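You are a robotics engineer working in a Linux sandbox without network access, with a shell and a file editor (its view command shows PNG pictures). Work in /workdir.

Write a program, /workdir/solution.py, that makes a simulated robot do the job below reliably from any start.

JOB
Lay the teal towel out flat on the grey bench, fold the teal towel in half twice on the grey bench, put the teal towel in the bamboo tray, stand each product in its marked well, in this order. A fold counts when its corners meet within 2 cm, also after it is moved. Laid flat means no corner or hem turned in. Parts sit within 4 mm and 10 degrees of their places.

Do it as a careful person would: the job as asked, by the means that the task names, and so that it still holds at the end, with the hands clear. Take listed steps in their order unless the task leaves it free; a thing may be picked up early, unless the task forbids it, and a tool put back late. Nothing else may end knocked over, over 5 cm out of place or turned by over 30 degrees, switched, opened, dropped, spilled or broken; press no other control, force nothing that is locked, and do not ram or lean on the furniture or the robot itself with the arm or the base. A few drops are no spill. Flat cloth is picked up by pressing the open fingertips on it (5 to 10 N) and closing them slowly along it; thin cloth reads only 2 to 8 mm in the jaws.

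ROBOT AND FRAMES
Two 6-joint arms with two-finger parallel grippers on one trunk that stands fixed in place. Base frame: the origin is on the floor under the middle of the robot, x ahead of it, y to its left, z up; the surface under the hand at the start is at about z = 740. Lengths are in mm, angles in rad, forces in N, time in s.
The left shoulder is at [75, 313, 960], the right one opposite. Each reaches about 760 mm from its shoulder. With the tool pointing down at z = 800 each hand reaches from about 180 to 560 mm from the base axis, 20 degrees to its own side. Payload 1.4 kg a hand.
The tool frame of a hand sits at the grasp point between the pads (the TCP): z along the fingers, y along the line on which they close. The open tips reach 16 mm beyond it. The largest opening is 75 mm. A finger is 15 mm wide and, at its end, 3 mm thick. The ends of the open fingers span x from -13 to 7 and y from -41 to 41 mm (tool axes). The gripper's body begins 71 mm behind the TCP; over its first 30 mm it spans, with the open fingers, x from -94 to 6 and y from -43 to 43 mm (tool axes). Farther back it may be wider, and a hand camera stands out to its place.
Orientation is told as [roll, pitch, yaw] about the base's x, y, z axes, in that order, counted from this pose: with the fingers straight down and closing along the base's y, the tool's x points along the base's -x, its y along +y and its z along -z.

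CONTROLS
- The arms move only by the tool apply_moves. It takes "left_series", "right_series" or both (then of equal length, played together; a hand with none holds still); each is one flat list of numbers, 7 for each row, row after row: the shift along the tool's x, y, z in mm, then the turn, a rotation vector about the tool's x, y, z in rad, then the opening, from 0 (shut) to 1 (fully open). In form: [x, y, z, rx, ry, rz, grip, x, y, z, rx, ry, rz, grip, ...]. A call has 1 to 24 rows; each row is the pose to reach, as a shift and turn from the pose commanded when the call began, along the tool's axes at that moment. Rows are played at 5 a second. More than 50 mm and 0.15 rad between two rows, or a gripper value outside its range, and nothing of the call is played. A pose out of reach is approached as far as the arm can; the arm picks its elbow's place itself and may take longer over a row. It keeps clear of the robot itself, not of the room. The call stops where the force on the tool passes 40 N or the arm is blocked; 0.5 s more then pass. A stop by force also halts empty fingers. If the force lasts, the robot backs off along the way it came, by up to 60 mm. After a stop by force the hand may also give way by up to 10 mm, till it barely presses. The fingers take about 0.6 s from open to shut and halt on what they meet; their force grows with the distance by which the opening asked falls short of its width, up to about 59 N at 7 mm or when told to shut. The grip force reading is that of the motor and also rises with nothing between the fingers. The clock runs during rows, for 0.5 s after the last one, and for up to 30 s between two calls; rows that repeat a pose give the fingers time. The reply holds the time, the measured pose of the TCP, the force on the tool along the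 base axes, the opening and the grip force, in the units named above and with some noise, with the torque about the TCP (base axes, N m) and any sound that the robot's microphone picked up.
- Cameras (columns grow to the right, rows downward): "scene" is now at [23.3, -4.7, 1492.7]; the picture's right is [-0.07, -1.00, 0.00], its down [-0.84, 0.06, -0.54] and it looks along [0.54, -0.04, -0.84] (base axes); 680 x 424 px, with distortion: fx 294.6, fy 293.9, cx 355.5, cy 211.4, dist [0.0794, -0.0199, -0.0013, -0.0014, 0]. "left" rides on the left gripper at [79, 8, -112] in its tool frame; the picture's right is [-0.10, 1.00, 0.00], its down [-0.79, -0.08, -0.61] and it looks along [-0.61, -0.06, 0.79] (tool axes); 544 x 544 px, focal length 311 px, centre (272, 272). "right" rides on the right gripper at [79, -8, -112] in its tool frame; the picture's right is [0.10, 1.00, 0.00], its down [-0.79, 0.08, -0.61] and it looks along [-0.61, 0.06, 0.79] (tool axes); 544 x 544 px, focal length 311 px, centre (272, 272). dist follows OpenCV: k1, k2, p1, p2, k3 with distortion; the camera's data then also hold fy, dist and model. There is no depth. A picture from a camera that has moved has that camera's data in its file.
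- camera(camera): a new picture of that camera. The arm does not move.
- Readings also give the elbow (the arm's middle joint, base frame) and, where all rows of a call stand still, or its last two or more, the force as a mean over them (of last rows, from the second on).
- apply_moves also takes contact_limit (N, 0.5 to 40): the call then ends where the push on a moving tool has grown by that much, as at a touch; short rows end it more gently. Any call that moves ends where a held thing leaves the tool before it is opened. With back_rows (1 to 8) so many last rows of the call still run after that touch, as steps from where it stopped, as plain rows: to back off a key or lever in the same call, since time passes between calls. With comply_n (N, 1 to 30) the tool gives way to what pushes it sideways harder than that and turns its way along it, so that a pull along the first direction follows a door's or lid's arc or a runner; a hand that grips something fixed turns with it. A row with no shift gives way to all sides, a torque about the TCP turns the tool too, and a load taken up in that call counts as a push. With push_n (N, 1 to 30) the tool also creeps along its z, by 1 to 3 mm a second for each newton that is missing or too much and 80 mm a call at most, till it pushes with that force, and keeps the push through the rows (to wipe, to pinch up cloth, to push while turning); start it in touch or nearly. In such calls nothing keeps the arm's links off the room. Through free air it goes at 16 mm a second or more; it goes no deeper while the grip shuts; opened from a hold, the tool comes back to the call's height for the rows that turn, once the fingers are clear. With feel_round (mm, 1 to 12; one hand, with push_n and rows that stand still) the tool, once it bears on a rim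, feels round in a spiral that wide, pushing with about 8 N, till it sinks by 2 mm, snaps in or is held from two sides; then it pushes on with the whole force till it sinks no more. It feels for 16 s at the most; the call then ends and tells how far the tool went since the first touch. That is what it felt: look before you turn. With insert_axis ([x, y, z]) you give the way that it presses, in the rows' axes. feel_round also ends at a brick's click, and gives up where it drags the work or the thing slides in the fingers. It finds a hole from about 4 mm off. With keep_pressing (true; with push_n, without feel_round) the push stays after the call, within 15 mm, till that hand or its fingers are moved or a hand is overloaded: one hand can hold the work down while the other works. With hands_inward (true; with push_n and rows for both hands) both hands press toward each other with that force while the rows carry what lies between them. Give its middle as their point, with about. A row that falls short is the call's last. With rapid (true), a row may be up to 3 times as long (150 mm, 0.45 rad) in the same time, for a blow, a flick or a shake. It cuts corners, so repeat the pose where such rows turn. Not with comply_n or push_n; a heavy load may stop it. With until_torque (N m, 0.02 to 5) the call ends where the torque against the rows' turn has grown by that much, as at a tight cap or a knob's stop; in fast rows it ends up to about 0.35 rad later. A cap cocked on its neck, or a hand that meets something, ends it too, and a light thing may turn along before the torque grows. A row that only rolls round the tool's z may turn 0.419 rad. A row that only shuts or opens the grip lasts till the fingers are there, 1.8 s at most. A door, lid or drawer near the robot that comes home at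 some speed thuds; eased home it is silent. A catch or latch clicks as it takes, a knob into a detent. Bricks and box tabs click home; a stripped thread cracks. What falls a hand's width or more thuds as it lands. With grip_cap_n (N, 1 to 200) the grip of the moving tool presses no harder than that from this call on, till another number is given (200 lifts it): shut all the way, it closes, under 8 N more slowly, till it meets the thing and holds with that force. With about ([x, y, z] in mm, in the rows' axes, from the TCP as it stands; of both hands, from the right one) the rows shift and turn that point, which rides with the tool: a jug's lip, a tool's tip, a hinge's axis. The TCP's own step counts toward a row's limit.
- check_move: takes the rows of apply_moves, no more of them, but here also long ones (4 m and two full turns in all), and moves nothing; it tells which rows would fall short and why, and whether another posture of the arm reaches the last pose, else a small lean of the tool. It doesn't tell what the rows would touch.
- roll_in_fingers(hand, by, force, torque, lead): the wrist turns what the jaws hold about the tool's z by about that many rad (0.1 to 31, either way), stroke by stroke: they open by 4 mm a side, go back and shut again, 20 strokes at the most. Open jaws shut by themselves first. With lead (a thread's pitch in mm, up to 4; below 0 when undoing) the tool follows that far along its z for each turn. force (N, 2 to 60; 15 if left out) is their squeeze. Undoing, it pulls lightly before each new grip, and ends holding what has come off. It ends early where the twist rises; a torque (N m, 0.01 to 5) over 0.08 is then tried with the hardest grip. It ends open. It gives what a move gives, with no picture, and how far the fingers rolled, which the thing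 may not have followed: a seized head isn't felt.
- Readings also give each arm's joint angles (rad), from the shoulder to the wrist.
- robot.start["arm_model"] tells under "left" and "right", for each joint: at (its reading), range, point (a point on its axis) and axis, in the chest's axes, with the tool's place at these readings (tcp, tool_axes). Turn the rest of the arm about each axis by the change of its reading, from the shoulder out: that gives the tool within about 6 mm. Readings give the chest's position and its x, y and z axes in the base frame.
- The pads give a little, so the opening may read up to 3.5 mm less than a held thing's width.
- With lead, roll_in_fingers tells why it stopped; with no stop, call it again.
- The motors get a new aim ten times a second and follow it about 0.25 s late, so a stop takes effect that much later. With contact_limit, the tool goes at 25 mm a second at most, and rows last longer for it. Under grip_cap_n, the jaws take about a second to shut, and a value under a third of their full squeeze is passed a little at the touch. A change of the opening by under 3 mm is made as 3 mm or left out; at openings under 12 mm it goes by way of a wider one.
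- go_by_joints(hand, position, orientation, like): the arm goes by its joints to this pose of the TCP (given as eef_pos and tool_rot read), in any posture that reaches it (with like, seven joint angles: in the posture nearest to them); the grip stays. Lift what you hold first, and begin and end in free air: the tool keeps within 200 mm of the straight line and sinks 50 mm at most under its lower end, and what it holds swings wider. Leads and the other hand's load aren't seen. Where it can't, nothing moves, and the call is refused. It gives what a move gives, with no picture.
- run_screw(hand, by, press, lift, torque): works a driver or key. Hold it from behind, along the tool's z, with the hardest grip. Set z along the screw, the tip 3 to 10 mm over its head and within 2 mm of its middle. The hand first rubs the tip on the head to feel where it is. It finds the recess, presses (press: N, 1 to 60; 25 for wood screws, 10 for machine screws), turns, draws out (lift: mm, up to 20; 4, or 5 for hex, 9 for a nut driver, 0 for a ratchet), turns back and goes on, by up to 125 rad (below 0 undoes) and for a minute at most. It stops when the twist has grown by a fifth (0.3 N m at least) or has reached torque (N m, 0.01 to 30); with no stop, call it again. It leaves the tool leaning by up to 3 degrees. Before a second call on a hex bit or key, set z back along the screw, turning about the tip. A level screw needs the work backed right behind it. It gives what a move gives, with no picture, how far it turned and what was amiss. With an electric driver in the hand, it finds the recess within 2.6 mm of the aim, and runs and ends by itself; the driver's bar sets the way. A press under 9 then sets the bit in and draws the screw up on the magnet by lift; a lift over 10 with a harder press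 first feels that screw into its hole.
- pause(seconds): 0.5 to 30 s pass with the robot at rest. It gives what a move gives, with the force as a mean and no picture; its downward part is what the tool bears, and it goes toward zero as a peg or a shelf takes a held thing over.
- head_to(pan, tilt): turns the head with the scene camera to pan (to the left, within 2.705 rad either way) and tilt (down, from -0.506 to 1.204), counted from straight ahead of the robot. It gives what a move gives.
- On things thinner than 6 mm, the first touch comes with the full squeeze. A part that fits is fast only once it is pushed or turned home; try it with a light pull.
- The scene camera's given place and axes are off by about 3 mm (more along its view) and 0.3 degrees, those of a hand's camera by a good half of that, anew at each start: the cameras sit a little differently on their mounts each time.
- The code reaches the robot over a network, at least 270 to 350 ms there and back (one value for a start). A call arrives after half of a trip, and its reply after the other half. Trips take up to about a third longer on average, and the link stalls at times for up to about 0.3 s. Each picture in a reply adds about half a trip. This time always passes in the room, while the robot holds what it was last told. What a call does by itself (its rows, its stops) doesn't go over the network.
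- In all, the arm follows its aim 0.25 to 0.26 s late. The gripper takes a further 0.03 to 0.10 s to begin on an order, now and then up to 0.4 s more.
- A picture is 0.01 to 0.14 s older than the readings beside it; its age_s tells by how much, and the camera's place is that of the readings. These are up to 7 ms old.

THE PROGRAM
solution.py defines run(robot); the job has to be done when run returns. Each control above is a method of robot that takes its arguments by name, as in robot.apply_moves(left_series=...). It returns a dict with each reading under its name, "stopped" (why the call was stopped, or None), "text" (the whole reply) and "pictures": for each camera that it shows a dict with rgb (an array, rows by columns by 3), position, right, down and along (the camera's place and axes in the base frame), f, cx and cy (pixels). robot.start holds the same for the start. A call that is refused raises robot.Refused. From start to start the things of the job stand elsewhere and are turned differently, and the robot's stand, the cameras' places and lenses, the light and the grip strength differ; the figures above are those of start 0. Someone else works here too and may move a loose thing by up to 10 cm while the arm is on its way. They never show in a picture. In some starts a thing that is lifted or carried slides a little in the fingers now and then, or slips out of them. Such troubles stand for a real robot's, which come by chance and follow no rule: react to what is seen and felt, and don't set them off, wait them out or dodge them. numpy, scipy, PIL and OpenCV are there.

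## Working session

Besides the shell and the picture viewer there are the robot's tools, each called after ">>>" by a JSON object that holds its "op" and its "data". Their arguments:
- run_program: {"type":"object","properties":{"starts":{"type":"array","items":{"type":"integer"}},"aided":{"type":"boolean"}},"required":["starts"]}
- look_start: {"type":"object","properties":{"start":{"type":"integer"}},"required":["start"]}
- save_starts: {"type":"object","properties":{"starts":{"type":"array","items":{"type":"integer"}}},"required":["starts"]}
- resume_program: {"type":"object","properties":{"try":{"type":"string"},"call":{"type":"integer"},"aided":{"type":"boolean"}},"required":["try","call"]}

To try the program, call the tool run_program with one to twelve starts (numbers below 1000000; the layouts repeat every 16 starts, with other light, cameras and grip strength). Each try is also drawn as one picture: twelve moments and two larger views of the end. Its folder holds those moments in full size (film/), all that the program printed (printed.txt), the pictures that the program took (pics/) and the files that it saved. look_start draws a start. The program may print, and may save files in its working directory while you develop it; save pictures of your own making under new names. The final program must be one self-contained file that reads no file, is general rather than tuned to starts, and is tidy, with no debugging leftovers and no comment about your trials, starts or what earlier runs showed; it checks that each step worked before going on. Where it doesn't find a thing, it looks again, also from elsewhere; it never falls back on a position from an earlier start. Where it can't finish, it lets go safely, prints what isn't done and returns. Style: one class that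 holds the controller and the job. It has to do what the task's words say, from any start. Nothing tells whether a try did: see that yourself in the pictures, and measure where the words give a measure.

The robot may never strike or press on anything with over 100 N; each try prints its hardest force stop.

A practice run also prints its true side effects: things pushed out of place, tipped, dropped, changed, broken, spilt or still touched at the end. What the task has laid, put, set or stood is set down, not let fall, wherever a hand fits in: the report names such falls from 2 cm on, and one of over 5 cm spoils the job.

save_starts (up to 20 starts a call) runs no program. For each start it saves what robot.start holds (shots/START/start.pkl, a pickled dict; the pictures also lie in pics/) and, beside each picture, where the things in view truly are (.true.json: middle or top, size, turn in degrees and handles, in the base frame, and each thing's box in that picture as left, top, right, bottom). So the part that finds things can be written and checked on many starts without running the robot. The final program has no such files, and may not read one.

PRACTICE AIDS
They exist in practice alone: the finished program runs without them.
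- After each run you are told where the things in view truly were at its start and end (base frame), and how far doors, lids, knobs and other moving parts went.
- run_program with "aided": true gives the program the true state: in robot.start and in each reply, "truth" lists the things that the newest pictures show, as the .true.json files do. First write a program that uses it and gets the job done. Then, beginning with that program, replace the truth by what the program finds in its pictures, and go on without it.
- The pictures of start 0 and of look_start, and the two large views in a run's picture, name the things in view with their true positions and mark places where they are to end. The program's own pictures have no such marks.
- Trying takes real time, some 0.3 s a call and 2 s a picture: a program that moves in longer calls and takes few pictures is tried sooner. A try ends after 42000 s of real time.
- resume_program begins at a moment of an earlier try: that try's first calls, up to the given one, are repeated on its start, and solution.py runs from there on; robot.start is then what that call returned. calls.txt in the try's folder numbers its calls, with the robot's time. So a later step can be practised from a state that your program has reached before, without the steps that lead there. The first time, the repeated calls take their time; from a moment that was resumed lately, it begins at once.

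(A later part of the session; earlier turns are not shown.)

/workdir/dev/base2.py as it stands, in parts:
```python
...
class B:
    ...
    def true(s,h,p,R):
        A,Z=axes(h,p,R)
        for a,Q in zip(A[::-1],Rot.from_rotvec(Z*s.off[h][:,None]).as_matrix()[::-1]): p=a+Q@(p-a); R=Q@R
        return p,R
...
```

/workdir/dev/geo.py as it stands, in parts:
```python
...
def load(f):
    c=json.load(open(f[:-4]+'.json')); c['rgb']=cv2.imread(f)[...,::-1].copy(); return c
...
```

```bash
cd /workdir; cat src/g_place.py; for d in runs/082_*; do echo $d; cat $d/printed.txt; done; ls runs/*/log.pkl | tail; ls shots | head -30
```

```text
    def destination(self, name, tilt, direct):
        """The pose in which a product held at this tilt is put down, the hand's orientation there, and whether that
        is directly in its well. If not, it is a free spot from which the product can be taken anew."""
        def clear(pose, tilts):
            return self.clearances(name, pose, tilts, list(self.products.items())).min(2)

        radius, height = SHAPES[name][:2]
        pose = self.seat(name)
        direct = direct and clear(pose, [tilt]).max() > TIGHT - 3
        if not direct:
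            spot = max(((x, self.lane + y) for x in (380, 450) for y in (70, 10)), key=lambda spot: min(
                120, *(np.linalg.norm(other[:2] - spot) for other in self.products.values())))
            onward = clear(pose, TILTS).max(1)
            poses = [np.r_[spot, BENCH + radius, heading(angle)] for angle in range(0, 360, 30)]
            pose = max([np.r_[spot, BENCH + height / 2, UP]] + poses, key=lambda pose: min(
                clear(pose, [tilt]).max(), np.minimum(clear(pose, TILTS).max(1), onward).max()))
        return pose, self.grasp(name, pose, SPINS[clear(pose, [tilt]).argmax()], tilt)[1], direct

    # -------------------------------------------------------------- handling the products

    def view_from(self, target, index):
        """The left hand camera's picture of a target from one of three sides."""
        far = np.linalg.norm((target - arm_base("left"))[:2]) > 480
        self.travel({"left": self.viewpoint("left", target, *(FAR_VIEWS if far else NEAR_VIEWS)[index])}, opening=OPEN)
        return self.look("left")

    def search(self, views, name):
        """Find a product, adding views of it till enough of them agree, or of other parts of the bench."""
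        places = [(420, 420), (420, 130), (620, 420), (400, -80), (620, 0), (300, 300)]
        aimed = 0
        while True:
            pose, scores = self.find_product(views, name)
            agreeing = (scores[1:] > 0.12).sum()
            if agreeing >= 2 - (name in self.stood) + (pose[5] < 0.99) or aimed == 5 or not places:
                return pose, scores
            likely = agreeing or aimed < 1 + 2 * (name in self.stood)
            views.append(self.view_from(pose[:3] if likely else at_height(places.pop(0), CADDY_TOP), aimed % 3))
            aimed += bool(likely)

    def survey_products(self):
        """Find the caddy and the products, each product in two pictures of the left hand's camera if possible."""
        views = [self.survey(["caddy"])]
        loose = [self.products[name] if self.products else self.find_product(views, name)[0]
                 for name in SHAPES if name not in self.stood]
        if loose:
            views += [self.view_from(np.median(loose, 0)[:3], i) for i in range(3)]
        for i in range(3):
            views.append(self.view_from(at_height(self.things["caddy"], CADDY_TOP), i))
            if self.products:
                self.see_caddy(views[-1])
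        if not self.products:
            self.fit(views, FURNITURE, (14, 8, 5, 3, 2, 2), ["left"])
        for name in SHAPES:
            pose, scores = self.search(views, name)
            self.products[name] = righted(pose)
            self.stood.discard(name)
            if self.seated(name) and scores[1:].max() > 0.12:
                self.stood.add(name)
            self.robot.found(name, pose, scores)

    def lower(self, point, goal, tolerance):
        """Bring a point that rides with the left hand down to a goal. Friction holds the joints back alike whenever
        they arrive from above, so each correction is a new descent. Tells whether nothing was in the way."""
        for _ in range(5):
            p, R = self.pose("left")
            error = goal - p - R @ point
            if np.linalg.norm(error * [1, 1, 0.25]) < tolerance:
                break
            if np.linalg.norm(self.aim("left")[0] - p) > 18 or not self.move(
                    {"left": [self.aim("left", error + 18 * UP), self.aim("left", error)]}, step=10):
                return False
        return True

    def sight(self, name, reach):
        """Correct the pose of the product that is about to be taken. Tells whether it is there and leans as thought."""
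        view, guess = self.look("left"), self.products[name]
        self.hide_products(view, name)
        freedom = np.diag([5, 5, 1.5 + 3.5 * guess[5], 0.1, 0.1, 0.02])
        pose, score = self.see_product(view, name, guess, freedom[:3 if guess[5] == 1 else 6], (reach, reach, 4), 0.011)
        if score < 0.45 and reach > 4:  # it may lean more than it seemed to
            near = guess + np.random.default_rng(0).normal(size=(3000, 6)) @ freedom * 1.2
            other = self.refine_product(view, name, self.fit_product([view], name, near, (2.5, 1.2))[0], freedom)
            if other[1] > max(0.5, score + 0.15):
                pose, score = other
        self.robot.p('SIGHT', name, pose - guess, round(score, 2))
        if score > 0.27:
            self.products[name] = righted(pose)
        return score > 0.27 and np.linalg.norm(pose[3:] - guess[3:]) < 0.15

    def grips(self, name):
        """Whether the fingers are shut on the product's body."""
        return self.holds("left") and abs(self.gap("left") + 1.2 - 2 * SHAPES[name][0]) < 3

    def pick(self, name, spin, tilt):
        """Take a product and lift it. Gives its pose in the tool's frame, or None if the hand stays empty."""
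        radius, height = SHAPES[name][:2]
        p, R = self.grasp(name, self.products[name], spin, tilt)
        above = self.products[name][2] + max(radius, height / 2 * self.products[name][5]) - p[2] + 25
        if not self.travel({"left": (p + above * UP, R)}, opening=2 * radius + 18):
            return None
        if not self.sight(name, 12) or self.seated(name):
            return None
        p, R = self.grasp(name, self.products[name], spin, tilt)
        self.move({"left": [(p + (above - 4) * UP, R)]}, rest=0)
        for check in (True, False):
            if not self.lower(np.zeros(3), p, 1.8) or check and not self.sight(name, 4):
                return None
            p = self.grasp(name, self.products[name], spin, tilt)[0]
        self.play({"left": [(*self.aim("left"), 0)] * 4}, grip_cap_n=GRIP)
        held = in_tool(self.pose("left"), self.products[name]) * [1, 0, 1, 1, 0, 1]
        self.taken_at = self.aim("left")
        if self.grips(name):
            self.shift(["left"], 60 * UP, step=12)
        if self.grips(name):
            return held
        self.set_down(self.taken_at)
        return None

    def set_down(self, pose):
        """Lower the left hand towards a pose till what it holds comes to rest, and let go."""
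        if self.holds("left"):
            p, R = pose
            if np.linalg.norm((self.aim("left")[0] - p)[:2]) > 8:
                self.travel({"left": (p + 65 * UP, R)}, step=30)
            while p[2] - 10 < self.aim("left")[0][2] > self.pose("left")[0][2] - 9:
                if not self.shift(["left"], -6 * UP, step=3):
                    break
        self.set_opening(["left"], min(OPEN, self.gap("left") + 19))

    def see_held(self, view, name, held):
        """How a product lies in the fingers now, in the tool's frame; it may have slid or swung in them."""
        p, R = view["tool"]
        self.products[name] = in_base((p, R), held)
        self.hide_products(view, name)
        fits = [(self.products[name], 0.33)]
        for angle in (0, 0.12, -0.12, 0.25, -0.25):
            guess = in_base((p, turn(angle * R[:, 1]) @ R), held)
            pivot = np.r_[np.cross(R[:, 1], guess[:3] - p), np.cross(R[:, 1], guess[3:])]
            freedom = np.r_[np.c_[R.T * [[4], [1.5], [4]], np.zeros((3, 3))], [pivot * (0.05 if angle else 0.015)],
                            [np.r_[0, 0, 0, R[:, 1] * 0.03]]]
            pose, score = self.see_product(view, name, guess, freedom, (0, 20, 8), 0.005)
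            fits.append((pose, score - 0.8 * np.linalg.norm(pose[3:] @ R - held[3:])))
        self.products[name], score = max(fits, key=lambda fit: fit[1])
        self.robot.p('HELD', in_tool((p, R), self.products[name]) - held, round(score, 2))
        return in_tool((p, R), self.products[name])

    def approach(self, name, held, aside):
        """Bring the held product to just above its well, by the camera. Gives its pose in the tool's frame and the
        point that its foot is aimed at, or None for that if something has changed and it has to begin again."""
        for above in (20, 3):
            view = self.look("left")
            before, held = held, self.see_held(view, name, held)
            if not self.see_caddy(view):
                self.survey(["caddy"])
                return held, None
            if np.linalg.norm(held[3:] - before[3:]) > 0.06:
                return held, None
            if above == 3 and np.linalg.norm(held - before) < 3:
                held = (held + before) / 2
            foot = held[:3] - SHAPES[name][1] / 2 * held[3:]
            (p, R), (seen_p, seen_R) = self.pose("left"), view["tool"]
            well = at_height(self.seat(name), CADDY_TOP)
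            self.robot.note(name, seen_p + seen_R @ foot - well, seen_R @ held[3:], held, 0, view["slack"])
            well += p + R @ foot - seen_p - seen_R @ foot + placed((0, 0, bearing(-R[:, 0])), (*aside, 0))
            if not self.lower(foot, well + above * UP, 0.6 if above == 3 else 2.5):
                return held, None
        return held, well

    def place(self, name, held):
        """Stand the held product in its well, or else set it down elsewhere. Tells whether it is in the well."""
        for aside in NUDGES + (None,):
            pose, R, direct = self.destination(name, np.degrees(np.arctan2(-held[3], -held[5])), bool(aside))
            R = swing(R @ held[3:], pose[3:]) @ R
            if not direct:
                self.taken_at = pose[:3] - R @ held[:3], R
                break
            self.travel({"left": (pose[:3] - R @ held[:3] + 58 * UP, R)}, step=30)
            if not self.grips(name):
                break
            held, well = self.approach(name, held, aside)
            if well is not None:
                self.robot.note(name)
                self.shift(["left"], -20 * UP, step=3)
                depth = well[2] - underside(name, in_base(self.pose("left"), held))
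                self.robot.p('DEPTH', depth)
                if depth > 8 and self.grips(name):
                    self.set_opening(["left"], 2 * SHAPES[name][0] + 18)
                    self.products[name] = self.seat(name)
                    self.stood.add(name)
                    return True
        self.set_down(self.taken_at)
        self.products[name] = in_base(self.taken_at, held)
        return False

    def stand(self, waiting):
        """Take one of the waiting products to its well. Gives its name, and whether all is still as it was seen."""
        clear, name, spin, tilt = self.plan(waiting)
        if clear < TIGHT:
            table = self.clearances(name, self.products[name], ANY_TILTS, list(self.products.items())).min(2)
            clear, tilt, spin = table.max(), ANY_TILTS[table.max(1).argmax()], SPINS[table.max(0).argmax()]
        self.robot.p('PLAN', name, clear, spin, tilt)
        if clear < TIGHT - 10:
            return name, False
        axis = self.products[name][3:]
        held = self.pick(name, spin, tilt)
        known = np.linalg.norm(self.products[name][3:] - axis) > 0.15 if held is None else self.place(name, held)
        self.shift(["left"], 70 * UP, step=15)
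        self.robot.done(name, tilt, known)
        return name, known

    def stand_products(self):
        """Stand every product in its well."""
        tries, known = dict.fromkeys(SHAPES, 0), False
        while True:
            if not known or len(self.stood) == len(SHAPES):
                self.survey_products()
            missing = [name for name in SHAPES if name not in self.stood]
            if not missing:
                return
            if min(tries[name] for name in missing) >= 8:
                raise Unfinished("not in its well: " + ", ".join(missing))
            name, known = self.stand([name for name in missing if tries[name] < min(map(tries.get, missing)) + 3])
            tries[name] += 1

runs/082_start186
 33 R18/5n1+L25/3 85  92  93  96 f1 [[5,-4],[-7,4]] m11 m8| [[11,0],[4,8],[-12,10]] 25 m25 h-7| [[11,-2],[8,7],[-13,13]] 29 m29 h-9|AGAIN 360  25 R32/5n0-R26/4n0+L16/4 47 R32/3n1.....+L-3/7 44 LONG se 1|to 1|ey 2|cr 1|ma 1|cl 1|END 977
runs/082_start187
 34 R20/4n1+L23/4 94  97 f1 [[11,-16],[-16,-1]] m20AGAIN 200  51 R32/4n0-R17/4n1-L3/8 53 R17/4n1-L24/4 51 R30/4n1+L9/7 51 R32/75 51 R30/2n1.-L6/1 35 R15/75 35 R-10/4n1... 43 LONG ey 1|cr 0 False [-229.   87.  -12.] 0|ma 1|se 1|cr 1|cl 1|to 1|END 1018
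runs/082_start188
 33 R19/5n1+L18/4 93  97 f1 [[6,-1],[-10,-7]] m14 m6| [[8,11],[11,-4],[-16,15]] 33 m21 h4| [[6,10],[14,-3],[-11,16]] 32 m31 h-14|AGAIN 271  25 R14/75 25 R12/6n1.-L9/4 45 R29/5n1.+R17/4n1.+L9/6 93  98 AGAIN 564  61  97 LONG ma 1|cl 1|cr 1|se 1|ey 1|to 1|END 897
runs/082_start189
 33 R18/4n1+L15/6 89  96  97  98  100 f1 [[0,7],[-15,10]] m21AGAIN 236  51  47 R18/45 47 R12/4 47 R25/4n0.....-L6/4 54 R32/1n1+L31/4 31 R16/45 31 R1/4n1-L22/4 46 R29/5n1+L6/2 38 LONG ey 1|cr 1|se 1|ma 1|to 1|cl 1|END 969
runs/082_start190
 33 R20/4n1+L22/3 82  90  92  97 f1 [[3,8],[-12,8]] m15 m4| [[-8,27],[-7,13],[-41,24]] 48 m44 h-18|AGAIN 310  26 R20/4n0+L17/4 39 R32/5n1-R11/4n1+L9/1 30 R29/4n1+R7/4n1+L27/4 82  90  94  38 LONG ma 1|cr 1|ey 1|se 1|to 1|cl 1|END 933
runs/082_start191
 33 R14/5n1+L30/3 78  84 R15/5n1-L19/0...+L12/10 41 R11/45 41 R6/4n1..-L0/8 33 R15/75 33 R-7/8n0..-L20/4 35 R15/3 35 R8/3 33 R32/5n1-L12/4 63 LONG ey 1|cr 1|ma 1|se 1|to 1|cl 1|END 996
runs/082_start192
 33 R19/4n1+L25/4 88  96 f1 [[5,-57],[-8,-57]] m34AGAIN 171  50  46 R31/4n0..-L16/3 61  96  100 f1 [[2,9],[-11,5]] m15 m6| [[8,6],[22,5],[-8,15]] 31 m29 h7| [[9,7],[27,5],[14,12]] 27 m17 h22|AGAIN 534  25 R15/6n0....-L27/5 36 LONG cr 1|ma 1|ey 1|se 0 False [-217.   54.  -12.] 0|se 1|to 1|cl 1|END 1062
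runs/082_start193
 34 R23/4n1+L22/6 91  96  97  96  99  100 f1 [[2,-1],[-7,2]] m11 m5| [[4,9],[-1,5],[-21,6]] 25 m7 h31| [[4,9],[5,8],[-13,14]] 19 m20 h0|AGAIN 342  25 R32/4n0..-L18/2 50  98  101  102  100  102  102  100  102  102 LONG ma 1|cl 1|cr 1|se 1|to 1|ey 1|END 949
runs/082_start194
 33 R18/4n1+L18/5 93  98 f1 [[-5,-2],[-7,-19]] m22AGAIN 161  52  51 R32/3n0-L10/7 53  53  53  53 R32/4n1-L18/3 49 R15/4n1+L25/4 47 R23/5n1.+R18/4n1+L9/3 99 f1 [[4,-1],[-8,2]] m12 m5| [[11,-1],[6,2],[-16,1]] 27 m24 h5| [[11,-2],[9,0],[-9,5]] 22 m21 h2|AGAIN 732  25 LONG ey 1|cr 1|se 1|to 1|ma 1|EXC Unfinished('not in its well: cleanser')
runs/082_start195
 33 R18/6n1+L21/4 80  90  91  95  99 f1 [[-2,-4],[-7,-7]] m14 m7| [[10,-4],[16,0],[1,3]] 16 m18 h18| [[9,-5],[16,-1],[0,9]] 19 m22 h13|AGAIN 360  26 R23/5n0...... 24 R22/4n0-L10/0-R21/4n0-R23/4n0-R21/4n0-L26/5 36 R24/4n1.-R9/3n1.+L20/5 87 LONG ma 1|cr 1|to 1|cl 1|ey 1|se 1|END 1127
runs/082_start196
 34 R18/5n1+L19/1 49 R24/4 28 R14/3n1.-R17/3n1+R12/3n1+L18/3 101 f1 [[2,3],[-5,2]] m10 m4| [[-5,9],[-7,9],[-24,12]] 26 m25 h-7| [[-4,9],[-4,11],[-23,18]] 30 m30 h-11|AGAIN 472  26 R28/5n0....+L32/4 26 R21/5n1....+L27/5 78 LONG ma 1|cl 1|cr 1|se 1|to 1|ey 1|END 1047
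runs/082_start197
 33 R20/4n1+L21/6 89  96 f1 [[7,-1],[-13,15]] m18 m7| [[8,5],[33,-15],[20,-26]] 36 m31 h11| [[7,3],[33,-15],[20,-20]] 36 m31 h13|AGAIN 270  27 R18/5n0.-L21/4 44 R29/4n1-L21/6 68  96  98  98  97  98  98  97  100 LONG cl 1|ma 0 False [-364. -173.  -16.] 89|ma 0 False [-363. -171.  -16.] 89|ma 2 False [-373. -173.  -15.] 0|cr 1|ey 1|to 1|EXC RuntimeError('long')
runs/071_start170/log.pkl
runs/072_start150/log.pkl
runs/073_start153/log.pkl
runs/074_start150/log.pkl
runs/075_start153/log.pkl
runs/077_start178/log.pkl
runs/078_start181/log.pkl
runs/079_start184/log.pkl
runs/080_start184/log.pkl
runs/081_start184/log.pkl
0
1
10
11
12
13
14
15
2
3
4
5
6
7
8
9
```

```bash
cd /workdir; for d in runs/076_* runs/071_* runs/070_*; do echo -n "${d#runs/} "; cat $d/printed.txt; echo; done | grep -v '^$' | cut -c1-420; ls -la runs/*/log.pkl | wc -l; ls -la runs/07*/log.pkl; python3 -c "import mujoco" ; which gcc cc g++ clang tcc; python3 -c "import numba"
```

```text
076_start174  33 R19/4n1+L22/4 80  88  89  97  99 f1 [[7,1],[-11,1]] m11 m4| [[3,3],[26,-10],[-5,1]] 33 m38| [[3,2],[27,-12],[-1,5]] 32 m42| [[3,2],[25,-12],[0,5]] 31 m40|AGAIN 349  26 R25/5n0....-R25/5n0. 32 R21/3n1-L28/4 57 R28/5n1+L21/1+L20/4 95  97 f1 [[4,3],[-8,-2]] m11 m4| [[4,2],[10,-4],[-9,-3]] 19 m23| [[3,2],[13,-1],[-5,3]] 18 m24| [[3,2],[13,0],[-6,6]] 20 m25|AGAIN 839  25 EXC RuntimeError('long')
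076_start175  33 R17/4n1+L22/4 82  95  96 f1 [[3,-2],[-5,-8]] m12 m2| [[3,3],[10,-5],[-6,2]] 17 m23| [[3,2],[13,-5],[-2,6]] 18 m25| [[3,2],[14,-5],[-3,6]] 20 m26|AGAIN 298  26 R31/5n0...-L26/4 33 R15/4n2+L29/4 52  52 R29/4n1-L28/4 58 R16/4 32 R27/2 38 EXC RuntimeError('long')
076_start176  33 R20/5n1+L20/5 88  90  91  86  91  92 R28/3n1-L15/4 65 R29/4n1..+L18/0+L0/3 98 f1 [[7,-7],[-15,3]] m17 m13| [[11,-6],[0,-1],[-9,-10]] 20 m23| [[11,-7],[1,1],[-2,1]] 15 m19|TRAY[14,-1] [[10,-6],[1,5],[-6,1]] 17 minf|AGAIN 621  25 R31/3n1-L14/5 51  48 EXC RuntimeError('long')
076_start177  33 R19/5n1+L21/5 93  99 f1 [[9,11],[-12,9]] m16 m4| [[8,9],[15,3],[1,-1]] 15 m18|TRAY[0,-5] [[11,10],[27,9],[19,0]] 28 m11|True 287  27 R28/4n0..-L32/3 63 R25/4n1..+L-4/5 82  84  98  100  101 FLAT 571
076_start178  33 R16/4n1+L22/4 89  98 f1 [[6,0],[-14,15]] m20 m3| [[5,2],[0,2],[-21,-4]] 27 m29| [[7,0],[5,5],[-11,2]] 18 m19|TRAY[0,1] [[5,3],[6,8],[-11,6]] 17 m20|True 307  26 R21/4n0-R29/4n0...-L8/4 61 R21/4n1..-L5/9 28 R19/75 28 R1/3n3-L6/0-R4/2n1-L2/7 27 R31/5n1.....-L-2/3 71 EXC RuntimeError('long')
076_start179  33 R17/5n1+L23/4 84  94  94  94  94  95  95  95  95 f1 [[12,9],[-13,11]] m19 m5| [[10,10],[8,13],[-12,-2]] 26 m30| [[10,10],[9,17],[-7,9]] 19 m21|TRAY[-6,0] [[10,10],[13,18],[-7,11]] 22 minf|AGAIN 505  26 R22/8n0.... 24 R20/3n0.-L11/5 55 R32/5n1-L19/75.-L16/1 30 EXC RuntimeError('long')
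076_start180  33 R18/4n1+L31/5 82  93  94  98  100 f1 [[9,9],[-15,17]] m23 m5| [[9,8],[21,13],[7,-4]] 25 m22| [[10,5],[25,10],[19,6]] 27 m11|TRAY[18,0] [[18,4],[38,15],[31,7]] 41 m11|True 381  27 R31/4 27 R12/4n0.-L22/4 61  93  98 FLAT 573
076_start181  34 R19/5n1+L21/4 80  92  93  100  101 f1 [[8,0],[-10,0]] m11 m3| [[7,1],[-13,3],[-31,6]] 39 m44| [[7,-1],[-12,4],[-21,10]] 30 m36| [[7,-1],[-11,4],[-20,9]] 28 m33|AGAIN 380  25 R24/4n0.-L14/4 77  77 R31/2n1-L17/75-L10/75-L20/4 47 R27/3 68  96  98  99  87 EXC RuntimeError('long')
076_start182  33 R19/5n1+L21/4 91  97 f1 [[9,-11],[-18,11]] m23 m16| [[10,-5],[10,-2],[0,-12]] 14 m13|TRAY[1,0] [[7,-5],[6,1],[-8,-5]] 15 m16|True 280  26 R31/4n0-R26/4n0.-L14/5 50  98  100 FLAT 437
076_start183  33 R19/4n1+L30/4 80  88  90  94  97  98  93  98 f1 [[5,0],[-16,0]] m19 m4| [[6,1],[4,-10],[-14,-8]] 21 m25| [[7,0],[6,-6],[-6,0]] 13 m15|TRAY[-2,1] [[5,1],[10,-2],[-10,0]] 20 m23|AGAIN 492  26 R31/5n0...+L19/75-L9/4 38 R21/4n1.+L26/4 58  91 EXC RuntimeError('long')
076_start184  33 R20/4n1+L26/4 86  96 f1 [[-1,-6],[-8,-8]] m14 m8| [[0,-3],[4,-17],[-12,-8]] 18 m20|TRAY[2,0] [[0,-3],[10,-16],[-9,-4]] 23 m26|AGAIN 275  26 R26/5n1...-L16/7 54  97 f1 [[7,3],[-13,-2]] m14 m2| [[8,7],[9,7],[-12,0]] 22 m26| [[7,5],[10,6],[-8,5]] 18 m22|TRAY[1,7] [[5,6],[11,7],[-13,10]] 25 m27|AGAIN 617  26 R28/5n0-L10/1EXC Unfinished("the towel isn't to be seen")
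076_start185  33 R17/5n1+L28/4 78  88  89  97  99 f1 [[8,-7],[-30,-5]] m32AGAIN 291  51 R29/3n0..-R25/2n0-L8/8 51 R19/2n0....-L-8/5 81  84 R31/4n1...... 32 R10/6n0..+L28/5 80  82  69 EXC RuntimeError('long')
071_start160 R19/5n1+L17/4 93  98 f1 [[7,-3],[-13,8]] m17 m4|f2 [[7,1],[4,5],[-4,-2]] 11|15 7.8 [[8,-3],[18,-11],[-2,-3]] 29 [-2,1]|-5 8.6 [[7,-9],[4,-8],[11,-8]] 28 [-7,-4]|tray-25 7.4 [[9,-11],[7,-8],[10,-7]] 38 [12,3]|minf|in-10 8.2 [[9,-3],[13,-11],[36,-31]] 66 [-1,2]|minf|
071_start161 R17/5n1+L17/4 75 R29/5n1........+L22/3 74 R14/75 74 EXC RuntimeError('long')
071_start162 R20/4n1+L25/4 93  98 f1 [[5,-2],[-8,2]] m6 m2|
071_start163 R16/5n1+L31/5 85  97 f1 [[-3,-3],[-12,-3]] m10 m6|f2 [[-3,-2],[12,2],[-6,6]] 19|-25 9.4 [[22,-13],[19,-11],[11,-5]] 32 [12,-3]|15 7.6 [[17,-10],[11,-6],[26,-9]] 43 [8,-10]|tray-5 8.1 [[26,-19],[29,-20],[29,-19]] 74 [8,13]|minf|
071_start164 R16/4n1+L27/4 75  98 f1 [[8,-2],[-12,5]] m15 m4|f2 [[9,-1],[9,-6],[-6,-8]] 16|-5 7.4 [[1,-2],[9,-2],[-5,7]] 31 [-3,-3]|-25 7.7 [[23,-16],[24,-15],[34,-17]] 45 [0,-9]|tray15 7.4 [[3,-7],[1,-8],[15,-25]] 54 [-2,0]|m54|in-10 9.4 [[2,-11],[1,-12],[-7,-6]] 57 [-14,0]|m58|
071_start166 R17/4n1+L18/3 84  100 f1 [[7,-9],[-19,11]] m23 m15|f2 [[9,-2],[11,-5],[4,-16]] 17|-25 8.2 [[29,-18],[36,-19],[20,-9]] 52 [0,-16]|15 6.5 [[24,-25],[29,-26],[22,-13]] 88 [-15,-16]|
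071_start167 R19/5n1+L27/5 92  97 f1 [[10,-55],[-21,-53]] m42
071_start168 R14/4n1+L18/4 82  90  92  90  93  94  89  92  94  97 EXC RuntimeError('long')
071_start170 R22/4n1+L19/4 86  96 f1 [[10,-50],[-2,-79]] m40 m32|
071_start171 R21/4n1+L30/4 84  94  94  91  98 f1 [[6,0],[-10,8]] m14 m2|f2 [[8,1],[10,-5],[-2,-6]] 12|15 7.8 [[2,-1],[8,5],[-11,12]] 34 [-5,-9]|-5 8.7 [[3,-4],[1,1],[3,4]] 32 [0,-8]|tray-25 7.7 [[29,-18],[26,-20],[23,-10]] 48 [2,-2]|m41|in-10 7.1 [[5,-18],[10,-16],[18,-20]] 64 [-7,11]|m32|
071_start172 R21/4n1+L21/5 86  95  96 f1 [[7,10],[-15,2]] m19 m4|f2 [[7,10],[8,-2],[-4,0]] 14|15 7.6 [[13,-12],[25,-5],[4,4]] 35 [-9,-18]|-5 7.9 [[10,-16],[4,-12],[-3,-7]] 44 [-2,-4]|tray-25 6.8 [[11,-8],[6,-5],[0,2]] 50 [13,14]|minf|in-10 6.8 [[15,-20],[18,-23],[9,-15]] 72 [1,13]|minf|
071_start173 R17/4n1+L20/6 95  98 f1 [[6,4],[-11,11]] m15 m4|f2 [[5,4],[9,4],[-36,-1]] 46|-25 7.8 [[4,-3],[8,0],[23,0]] 33 [5,-1]|15 8.1 [[8,-12],[5,-8],[13,-3]] 26 [2,0]|tray-5 7.8 [[5,-4],[8,-3],[5,-3]] 30 [6,4]|minf|in-10 8.4 [[9,-8],[11,-12],[31,-32]] 45 [3,13]|m46|
070_start144  33 R19/4n1+L27/3 94  96 f1 [[8,6],[-11,8]] m16 m4| [[7,9],[14,2],[-6,0]] 21 m24| [[6,8],[15,6],[2,4]] 16 m15|TRAY[-6,3] [[9,8],[19,4],[0,-5]] 21 minf|AGAIN 305  25 R23/75 25 R14/4n0...... 21 R26/4n0...-L17/4 38 R24/4n1......... 40 R13/2n1......... 31 EXC RuntimeError('long')
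070_start145  33 R20/4n1+L16/4 90  96 f1 [[5,-7],[-8,2]] m8 m11| [[5,-1],[-5,6],[-17,9]] 25 m29| [[5,-3],[0,7],[-16,16]] 28 m34| [[6,-3],[1,7],[-16,16]] 28 m36|AGAIN 274  24 R32/4n0-L20/75-L26/75...-L24/3 52 R28/4n1...... 30 R24/75 30 R10/45 30 R0/45 30 R0/7n0... 30 R28/5n1...... 38 R19/4n1...+R17/4n1..... 33 EXC RuntimeError('long')
070_start146  34 R20/4n1+L21/4 92  97 f1 [[11,-3],[-10,10]] m15 m2| [[10,-1],[2,5],[-17,0]] 27 m31| [[9,-3],[8,2],[-14,11]] 26 m26| [[8,-2],[7,2],[-13,10]] 24 m28|AGAIN 270  25 R32/4n0...... 40 R30/3n1......... 30 R7/4n0...... 30 R30/75 30 R10/4n1..... 37 EXC RuntimeError('long')
070_start147  33 R16/5n1+L24/4 89  96 f1 [[6,-3],[-9,5]] m12 m12| [[6,-3],[9,4],[-31,7]] 40 m44| [[5,-3],[9,3],[-8,7]] 17 m17|TRAY[0,0] [[5,-1],[6,8],[-15,11]] 23 minf|AGAIN 317  26 R32/2n0.....-L15/7 32 R9/5n0...... 38 R29/5n0....... 37 R23/4n1......... 37 EXC RuntimeError('long')
070_start148  33 R19/5n1+L20/4 77  71  97 f1 [[3,1],[-8,7]] m12 m4| [[4,4],[7,-1],[-6,-5]] 14 m16|TRAY[5,-5] [[0,2],[5,0],[-18,-2]] 23 m25|AGAIN 355  26 R32/4n0........ 35 R23/4n1...+L21/4 69 R28/4n1+L27/4 89  95  96 EXC RuntimeError('long')
070_start149  33 R20/4n1+L26/3.... 44 R26/2n1..... 44 R18/4 34 R12/5n1..... 43 R28/6n1+R25/5n1-L17/4 55 R17/5n1.......-L27/2 40 R7/5n1-L17/4 51 R29/4n1+L27/3 94  99 EXC RuntimeError('long')
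070_start150  33 R20/4n1+L26/4 89  97 f1 [[8,-1],[-12,5]] m14 m3| [[8,-2],[10,-4],[-3,-5]] 13 m14|TRAY[11,5] [[2,-2],[2,0],[-20,0]] 22 minf|AGAIN 268  26 R29/4n0......... 34 R25/5n1......... 33 R18/75 33 R10/4n0..-L24/0..-R25/4n0... 40 R30/4n1....+L24/5 78 EXC RuntimeError('long')
070_start151  33 R19/4n1+L26/4 92  97 f1 [[2,6],[-15,14]] m21 m6| [[3,8],[16,4],[-6,-1]] 22 m27| [[3,9],[21,8],[10,13]] 23 m15|TRAY[3,5] [[-1,8],[22,13],[6,11]] 25 minf|AGAIN 295  27 R28/75 27 R9/11n0....... 28 R22/4n0....... 39 R19/5n1......... 41 R14/3n1..-R19/3n1.....+L14/75 45 EXC RuntimeError('long')
070_start152  33 R11/4n1+L25/4 79  86  87  98 f1 [[6,2],[-9,7]] m11 m4| [[5,4],[11,4],[-5,1]] 16 m19| [[5,4],[13,4],[-2,10]] 16 m19|TRAY[-8,-3] [[5,3],[15,0],[-5,8]] 21 m25|AGAIN 362  25 R30/6n0...... 26 R15/4n1......... 34 R9/7n1.. 46 R24/4n1........ 37 EXC RuntimeError('long')
070_start153  33 R16/5n1+L19/5 90  97 f1 [[4,-11],[-17,6]] m20 m17| [[8,-4],[-1,-5],[-9,-11]] 18 m18|TRAY[8,7] [[3,-4],[1,-4],[-19,-9]] 23 minf|AGAIN 287  26 R31/4n0....... 42 R22/4 41 R23/4 47 R30/4n1+R26/3n1.+L25/4 61 R24/5n1......... 37 EXC RuntimeError('long')
070_start154  33 R21/4n1+L27/5 79  84  96  98  98  89  97  97  96  99 f1 [[9,-1],[6,24]] m31AGAIN 382  50 R32/3 19 R14/5n0..... 37 R30/4n1.+R22/4n1...+R18/4n1... 32 EXC RuntimeError('long')
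070_start155  34 R17/5n1+L27/4 89  97 f1 [[6,-3],[-17,12]] m21 m9| [[7,0],[-10,6],[-18,-2]] 25 m31| [[9,-2],[-6,10],[-13,11]] 25 m32| [[8,-2],[-6,11],[-15,11]] 26 m32|AGAIN 263  26 R32/8n0........ 23 R26/4n1.+L25/5 89  90  90  98  102 f1 [[13,-18],[-17,7]] m21 m27|AGAIN 606  53 R29/5n0....... 38 R23/4n1.....+L30/75... 33 EXC RuntimeError('long')
155
-rw-r--r-- 1 agent agent 29378886 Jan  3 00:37 runs/071_start161/log.pkl
-rw-r--r-- 1 agent agent 27644900 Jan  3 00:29 runs/071_start162/log.pkl
-rw-r--r-- 1 agent agent 25866112 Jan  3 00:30 runs/071_start167/log.pkl
-rw-r--r-- 1 agent agent 28696183 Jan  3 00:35 runs/071_start168/log.pkl
-rw-r--r-- 1 agent agent 27645176 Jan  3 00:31 runs/071_start170/log.pkl
-rw-r--r-- 1 agent agent 11610917 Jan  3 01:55 runs/072_start150/log.pkl
-rw-r--r-- 1 agent agent 11610576 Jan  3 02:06 runs/073_start153/log.pkl
-rw-r--r-- 1 agent agent  8048217 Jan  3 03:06 runs/074_start150/log.pkl
-rw-r--r-- 1 agent agent  8047578 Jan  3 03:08 runs/075_start153/log.pkl
-rw-r--r-- 1 agent agent  9848451 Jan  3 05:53 runs/077_start178/log.pkl
-rw-r--r-- 1 agent agent  9848608 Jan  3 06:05 runs/078_start181/log.pkl
-rw-r--r-- 1 agent agent  7923994 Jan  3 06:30 runs/079_start184/log.pklwhich: no gcc in (/usr/local/sbin:/usr/local/bin:/usr/sbin:/usr/bin:/sbin:/bin)
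which: no cc in (/usr/local/sbin:/usr/local/bin:/usr/sbin:/usr/bin:/sbin:/bin)
which: no g++ in (/usr/local/sbin:/usr/local/bin:/usr/sbin:/usr/bin:/sbin:/bin)
which: no clang in (/usr/local/sbin:/usr/local/bin:/usr/sbin:/usr/bin:/sbin:/bin)
which: no tcc in (/usr/local/sbin:/usr/local/bin:/usr/sbin:/usr/bin:/sbin:/bin)
Traceback (most recent call last):
  File "<string>", line 1, in <module>
    import numba
ModuleNotFoundError: No module named 'numba'
```

```bash
cd /workdir; python3 - <<'E'
import pickle
st,log=pickle.load(open('runs/077_start178/log.pkl','rb'))
for name,k,r,*_ in log[::-1]:
    t=[t for t in r.get('truth',[]) if 'towel' in t['name']]
    if t: print(t[0]); break
E
ls shots/0 shots/0/pics; python3 -c "
import json,glob
for t in json.load(open(glob.glob('/workdir/shots/0/pics/*scene*.true.json')[0])):
    if 'towel' in str(t): print(t)
" 2>&1 | cut -c1-1200
```

```text
{'name': 'teal towel', 'centre': [347.0, -80.0, 751.0], 'corners': [[263.0, -157.0, 745.0], [412.0, -167.0, 743.0], [438.0, -20.0, 743.0], [276.0, 2.0, 761.0]], 'top_z': 774.0, 'own_corners': [[282.0, -3.0, 743.0], [275.0, 0.0, 750.0], [276.0, 2.0, 761.0], [297.0, -1.0, 761.0]], 'lies_open': 0.28}
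shots/0:
pics
start.pkl

shots/0/pics:
000_left.json
000_left.png
000_left.true.json
000_right.json
000_right.png
000_right.true.json
000_scene.json
000_scene.png
000_scene.true.json
```

```bash
cd /workdir; grep -n -E "fold/|/fold|^W |^TW|cam " runs/076_start181/out.txt | sed -n '/take_edge/,$p' | cut -c1-230 | sed -e 's/  */ /g' | head -90
```

```text
81:50 cam right look/take_edge/redrape [[218, -205, 750], [526, -168, 743], [508, 128, 775], [210, 100, 744]] 775.0 0.92
82:51 cam left look/take_edge/redrape [[218, -205, 750], [526, -168, 743], [508, 128, 775], [210, 100, 744]] 775.0 0.92
96:58 cam right look/take_edge/redrape [[210, -201, 746], [514, -179, 743], [503, 130, 756], [246, 98, 768]] 785.0 0.91
104:64 cam right look/take_edge/redrape [[210, -201, 746], [514, -179, 743], [503, 130, 756], [246, 98, 768]] 785.0 0.91
121:74 cam scene look/overlook/lay_flat [[264, -219, 749], [569, -213, 743], [568, 102, 746], [257, 88, 745]] 757.0 1.0
135:81 cam scene look/overlook/lay_flat [[225, -215, 744], [536, -206, 743], [532, 108, 746], [217, 94, 743]] 747.0 1.0
139:83 cam right look/take_edge/fold [[225, -215, 744], [536, -206, 743], [532, 108, 746], [217, 94, 743]] 747.0 1.0
140:84 cam left look/take_edge/fold [[225, -215, 744], [536, -206, 743], [532, 108, 746], [217, 94, 743]] 747.0 1.0
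145:87 220.1 pinch/take_edge/fold l tips [503.7 85.4 744.9] err [10.8 -2.1 15. ] [-0.5 -2.2 0.2] F [8.8, -2.4, 3.4] gap 3.6
146:87 220.1 pinch/take_edge/fold r tips [ 511.5 -183.4 745. ] err [15.9 2.3 15.2] [ 0.4 -3.3 0.5] F [4.0, 0.9, 4.8] gap 4.8
149:89 227.3 carry/drape/fold l tips [387.8 77.5 827.2] err [-0.8 -0.6 -1.8] [-0.1 0.1 0.1] F [4.5, -2.8, 0.0] gap 3.6
150:89 227.3 carry/drape/fold r tips [ 385.7 -196.2 826.1] err [-1. 1.7 -2.9] [0.7 0.6 0.6] F [7.6, 1.9, -0.9] gap 4.8
151:90 228.8 carry/drape/fold l tips [372.3 78.2 815.9] err [ 1.2 0.6 -1.1] [0. 0.3 0.1] F [2.0, -1.5, -0.3] gap 3.6
152:90 228.8 carry/drape/fold r tips [ 368.6 -197.7 814.2] err [-0.6 0.9 -2.8] [0.7 0.6 0.6] F [2.1, 1.2, -0.6] gap 4.8
153:91 cam left look/fold/fold_twice [[291, -211, 747], [375, -218, 811], [376, 93, 827], [293, 102, 743]] 830.0 0.52
154:92 cam right look/fold/fold_twice [[291, -211, 747], [375, -218, 811], [376, 93, 827], [293, 102, 743]] 830.0 0.52
155:W left [288.7 101.4 744. ] None [ 84. -23. 72.] [18. 10.]
156:W right [ 286.6 -206.8 744. ] None [82. 9. 70.] [17. -0.]
157:93 232.2 carry/drape/fold l tips [345.7 79. 784. ] err [-2.5 0.8 -2.9] [ 0.3 1.2 -0.4] F [1.6, -1.1, -1.5] gap 3.6
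158:93 232.2 carry/drape/fold r tips [ 335.2 -196.2 784.4] err [-1.9 1.1 -2.5] [0.7 0.8 0.2] F [-1.4, -1.3, 1.6] gap 4.8
159:94 cam left look/fold/fold_twice [[291, -211, 747], [343, -216, 783], [346, 93, 795], [293, 103, 743]] 800.0 0.52
160:95 cam right look/fold/fold_twice [[291, -211, 747], [343, -216, 783], [346, 93, 795], [293, 103, 743]] 800.0 0.52
161:W left [288.7 100.4 744. ] None [ 57. -21. 40.] [18. 10.]
162:W right [ 287.3 -208.8 744. ] None [48. 13. 40.] [17. -0.]
163:96 235.9 carry/drape/fold l tips [322.9 74.7 755.7] err [-0.6 -1.3 -0.2] [-0. 0.4 -0.2] F [0.8, 0.2, 1.2] gap 3.6
164:96 235.9 carry/drape/fold r tips [ 312.5 -198.1 754.8] err [-0.4 1.8 -1.1] [0.7 0.3 0.3] F [2.2, -1.0, -0.9] gap 4.8
165:97 cam left look/fold/fold_twice [[283, -210, 748], [321, -218, 756], [320, 88, 765], [295, 104, 743]] 772.0 0.52
166:98 cam right look/fold/fold_twice [[283, -210, 748], [321, -218, 756], [320, 88, 765], [295, 104, 743]] 772.0 0.52
167:W left [285.5 102.4 744. ] None [ 37. -28. 12.] [18. 10.]
168:W right [ 277.5 -212.6 744. ] None [35. 15. 11.] [17. -0.]
169:99 239.5 fold/fold_twice/do_towel l tips [337.3 77.6 766.6] err [-1.2 1. -1.9] [0.5 0.1 0.1] F [-0.9, -0.1, -0.6] gap 44.0
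170:99 239.5 fold/fold_twice/do_towel r tips [ 326.6 -199.4 764. ] err [-2.7 -0.5 -2.7] [0.1 0. 0.2] F [-0.2, 0.4, -1.6] gap 43.6
171:100 243.0 carry/fold/fold_twice l tips [302.9 74.1 836.5] err [ 0.2 -0.2 -0.5] [ 0.2 -0.2 -0.1] F [-1.1, 0.9, -0.5] gap 44.0
172:100 243.0 carry/fold/fold_twice r tips [ 284.8 -201.8 835.7] err [-0.4 -0.4 -1.3] [ 0.3 -0.4 0.1] F [-1.2, -1.0, -1.2] gap 43.6
175:102 cam scene look/overlook/fold_twice [[282, -210, 743], [282, -218, 758], [293, 94, 751], [293, 104, 743]] 761.0 0.52
176:TW 2 [[286.0, -223.0, 748.0], [432.0, -222.0, 748.0], [450.0, 95.0, 748.0], [292.0, 99.0, 748.0]] [147. 318. 157. 322.] 0.509 [[282.0, -210.0, 743.0], [282.0, -218.0, 758.0], [293.0, 94.0, 751.0], [293.0, 104.0, 743.0]]
179:104 cam right look/corner_gap/<genexpr> [[282, -210, 743], [282, -218, 758], [293, 94, 751], [293, 104, 743]] 761.0 0.52
182:106 cam right look/corner_gap/<genexpr> [[282, -210, 743], [282, -218, 758], [293, 94, 751], [293, 104, 743]] 761.0 0.52
185:108 265.3 press/slide/fold_twice r tips [363. -62.5 764.4] err [-1.9 0.2 1.4] [ 0.4 0.4 -0.1] F [0.0, -0.1, 1.2] gap 74.8
186:109 267.0 press/slide/fold_twice r tips [364.9 -61.3 750.7] err [-2.1 1.6 10.7] [ 0.5 0.3 -0.1] F [-1.3, -1.2, 3.9] gap 74.8
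187:110 271.3 carry/slide/fold_twice r tips [ 362.1 -113.6 750.9] err [ 8.6 12.6 10.9] [ 2.6 -1.9 0.5] F [6.9, 3.4, 4.2] gap 74.4
190:113 cam scene look/overlook/fold_twice [[228, -26, 743], [220, -25, 759], [520, -43, 751], [529, -44, 743]] 764.0 0.51
191:TW 2 [[209.0, -182.0, 748.0], [524.0, -201.0, 748.0], [525.0, -51.0, 748.0], [220.0, -30.0, 748.0]] [316. 150. 305. 152.] 0.495 [[228.0, -26.0, 743.0], [220.0, -25.0, 759.0], [520.0, -43.0, 751.0], [529.0, -44.0, 743.0]]
195:115 cam right look/take_edge/fold [[228, -26, 743], [220, -25, 759], [520, -43, 751], [529, -44, 743]] 764.0 0.51
196:116 cam left look/take_edge/fold [[228, -26, 743], [220, -25, 759], [520, -43, 751], [529, -44, 743]] 764.0 0.51
201:119 291.5 pinch/take_edge/fold l tips [498. -73.5 751.7] err [12. -8.1 17. ] [-2.5 -2.7 -0.4] F [-6.9, 2.6, 4.0] gap 5.2
202:119 291.5 pinch/take_edge/fold r tips [ 488.3 -152.8 750.8] err [ 7.2 4.9 16.2] [ 2.1 -1.4 -0.7] F [0.8, -0.7, 4.3] gap 6.4
205:121 298.8 carry/drape/fold l tips [388.1 -62.8 833.3] err [-0.2 0.6 -2.6] [ 0.3 0.4 -0.1] F [2.3, -2.4, 0.3] gap 4.4
206:121 298.8 carry/drape/fold r tips [ 377.3 -148.5 833.1] err [-3.4 0.6 -3. ] [ 0.6 1.4 -0. ] F [7.3, -0.1, -0.2] gap 6.4
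207:122 300.4 carry/drape/fold l tips [369.9 -61.2 820.6] err [-0.9 1. -3.3] [ 0.3 0.4 -0.1] F [3.1, -1.0, -0.2] gap 4.4
208:122 300.4 carry/drape/fold r tips [ 359.6 -148.1 821.5] err [-3.6 -0.1 -2.5] [ 0.6 1.5 -0.1] F [-0.2, 1.0, 0.3] gap 6.4
209:123 cam left look/fold/fold_twice [[283, -42, 743], [275, -42, 758], [377, -41, 833], [379, -38, 820]] 839.0 0.3
210:124 cam right look/fold/fold_twice [[283, -42, 743], [275, -42, 758], [377, -41, 833], [379, -38, 820]] 839.0 0.3
211:W left [265.5 -43.8 748. ] None [104. -17. 73.] [27. 44.]
212:W right [ 264.2 -186.8 748. ] None [95. 39. 74.] [27. 35.]
213:125 304.2 carry/drape/fold l tips [314. -66.9 790.1] err [-1.7 2.3 -3.8] [ 0.5 0.9 -0. ] F [1.1, -1.5, -0.8] gap 2.4
214:125 304.2 carry/drape/fold r tips [ 315.2 -154.7 790.7] err [-2.9 0.5 -3.3] [0.7 1.3 0. ] F [1.7, -0.4, -0.7] gap 6.4
215:126 cam left look/fold/fold_twice [[283, -42, 743], [275, -42, 758], [316, -48, 801], [327, -44, 788]] 809.0 0.27
216:127 cam right look/fold/fold_twice [[283, -42, 743], [275, -42, 758], [316, -48, 802], [327, -44, 788]] 809.0 0.27
217:W left [268.4 -43.6 748. ] None [ 46. -23. 42.] [27. 44.]
218:W right [ 261.4 -188.8 748. ] None [54. 34. 43.] [27. 35.]
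219:128 307.9 carry/drape/fold l tips [296.8 -69.1 761.4] err [ 2.9 -0.6 3.2] [-0.7 -0. 0.7] F [0.9, 0.2, 2.1] gap 2.4
220:128 307.9 carry/drape/fold r tips [ 291.6 -152.8 759.1] err [0.8 1.6 1. ] [ 1. -0.2 -0.1] F [1.8, -0.2, -4.7] gap 6.4
221:129 cam left look/fold/fold_twice [[285, -39, 743], [277, -37, 755], [298, -48, 770], [316, -44, 757]] 778.0 0.27
222:130 cam right look/fold/fold_twice [[285, -39, 743], [277, -37, 755], [298, -48, 770], [316, -44, 757]] 778.0 0.27
223:W left [270.1 -41.3 748. ] None [ 27. -28. 13.] [27. 44.]
224:W right [ 249.3 -192.8 748. ] None [42. 40. 11.] [27. 35.]
225:131 310.9 fold/fold_twice/do_towel l tips [297.1 -69.5 758.8] err [ 3.1 -0.9 6.1] [-1.3 -0.5 0.7] F [0.2, 2.3, 2.6] gap 2.4
226:131 310.9 fold/fold_twice/do_towel r tips [ 292.6 -152.5 756.7] err [1.8 1.8 2.2] [ 1.1 -0.3 0. ] F [-0.6, -0.4, 3.4] gap 6.4
227:132 313.1 fold/fold_twice/do_towel l tips [308.5 -73.3 768.8] err [-0.2 -3.2 3.7] [-1.1 -0.8 -0.2] F [-1.5, 0.0, -0.2] gap 44.0
228:132 313.1 fold/fold_twice/do_towel r tips [ 306. -153.8 763.2] err [-1.7 1.2 -0.5] [0.5 0.1 0.2] F [-1.4, -1.7, 0.6] gap 44.0
229:133 316.8 carry/fold/fold_twice l tips [276.8 -67.6 839.6] err [-0.5 1.1 -4.3] [ 0.3 0. -0.1] F [-0.8, -0.7, -0.7] gap 44.0
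230:133 316.8 carry/fold/fold_twice r tips [ 259. -154.7 842.3] err [-1.9 -1.3 -1.7] [0.4 0.2 0. ] F [-0.3, 0.6, -1.3] gap 44.0
233:135 cam scene look/overlook/fold_twice [[277, -39, 743], [270, -37, 753], [290, -38, 756], [309, -38, 761]] 779.0 0.27
234:TW 2 [[253.0, -194.0, 748.0], [402.0, -219.0, 748.0], [442.0, -72.0, 748.0], [270.0, -42.0, 748.0]] [150. 152. 174. 152.] 0.268 [[277.0, -39.0, 743.0], [270.0, -37.0, 753.0], [290.0, -38.0, 756.0], [309.0, -38.0, 761.0]]
236:136 cam scene look/overlook/tidy [[277, -39, 743], [270, -37, 753], [290, -38, 756], [309, -38, 761]] 779.0 0.27
237:TW 4 [[252.0, -193.0, 752.0], [400.0, -218.0, 752.0], [440.0, -72.0, 752.0], [269.0, -42.0, 752.0]] [150. 152. 173. 151.] 0.265 [[277.0, -39.0, 743.0], [270.0, -37.0, 753.0], [290.0, -38.0, 756.0], [309.0, -38.0, 761.0]]
240:138 cam right look/corner_gap/tidy [[277, -39, 743], [270, -37, 753], [290, -38, 756], [309, -38, 761]] 779.0 0.27
251:145 cam scene look/overlook/tidy [[258, -48, 743], [251, -48, 751], [270, -45, 755], [280, -40, 759]] 776.0 0.27
252:TW 4 [[253.0, -202.0, 752.0], [398.0, -217.0, 752.0], [416.0, -73.0, 752.0], [250.0, -53.0, 752.0]] [146. 146. 167. 149.] 0.251 [[258.0, -48.0, 743.0], [251.0, -48.0, 751.0], [270.0, -45.0, 755.0], [280.0, -40.0, 759.0]]
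255:147 cam right look/corner_gap/tidy [[258, -48, 743], [251, -48, 751], [270, -45, 755], [280, -40, 759]] 776.0 0.27
266:154 cam scene look/overlook/tidy [[243, -59, 743], [236, -60, 751], [254, -55, 755], [263, -51, 759]] 776.0 0.26
267:TW 4 [[252.0, -213.0, 752.0], [396.0, -218.0, 752.0], [400.0, -71.0, 752.0], [236.0, -64.0, 752.0]] [144. 147. 164. 150.] 0.248 [[243.0, -59.0, 743.0], [236.0, -60.0, 751.0], [254.0, -55.0, 755.0], [263.0, -51.0, 759.0]]
270:156 cam right look/corner_gap/tidy [[243, -59, 743], [236, -60, 751], [254, -55, 755], [263, -51, 759]] 776.0 0.26
274:158 cam scene look/overlook/survey [[243, -59, 743], [236, -60, 751], [254, -55, 755], [263, -51, 759]] 776.0 0.26
275:159 cam scene look/overlook/lay_flat [[243, -59, 743], [236, -60, 751], [254, -55, 755], [263, -51, 759]] 776.0 0.26
278:161 cam right look/take_corner/spread [[243, -59, 743], [236, -60, 751], [254, -55, 755], [263, -51, 759]] 776.0 0.26
286:168 cam scene look/spread/lay_flat [[583, -49, 743], [459, -74, 743], [314, -82, 743], [332, -108, 754]] 791.0 0.36
290:171 cam scene look/spread/lay_flat [[470, 29, 743], [488, -104, 743], [369, -183, 744], [357, -128, 756]] 795.0 0.32
293:173 cam left look/take_corner/spread [[470, 29, 743], [488, -104, 743], [369, -183, 744], [357, -128, 756]] 795.0 0.32
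```

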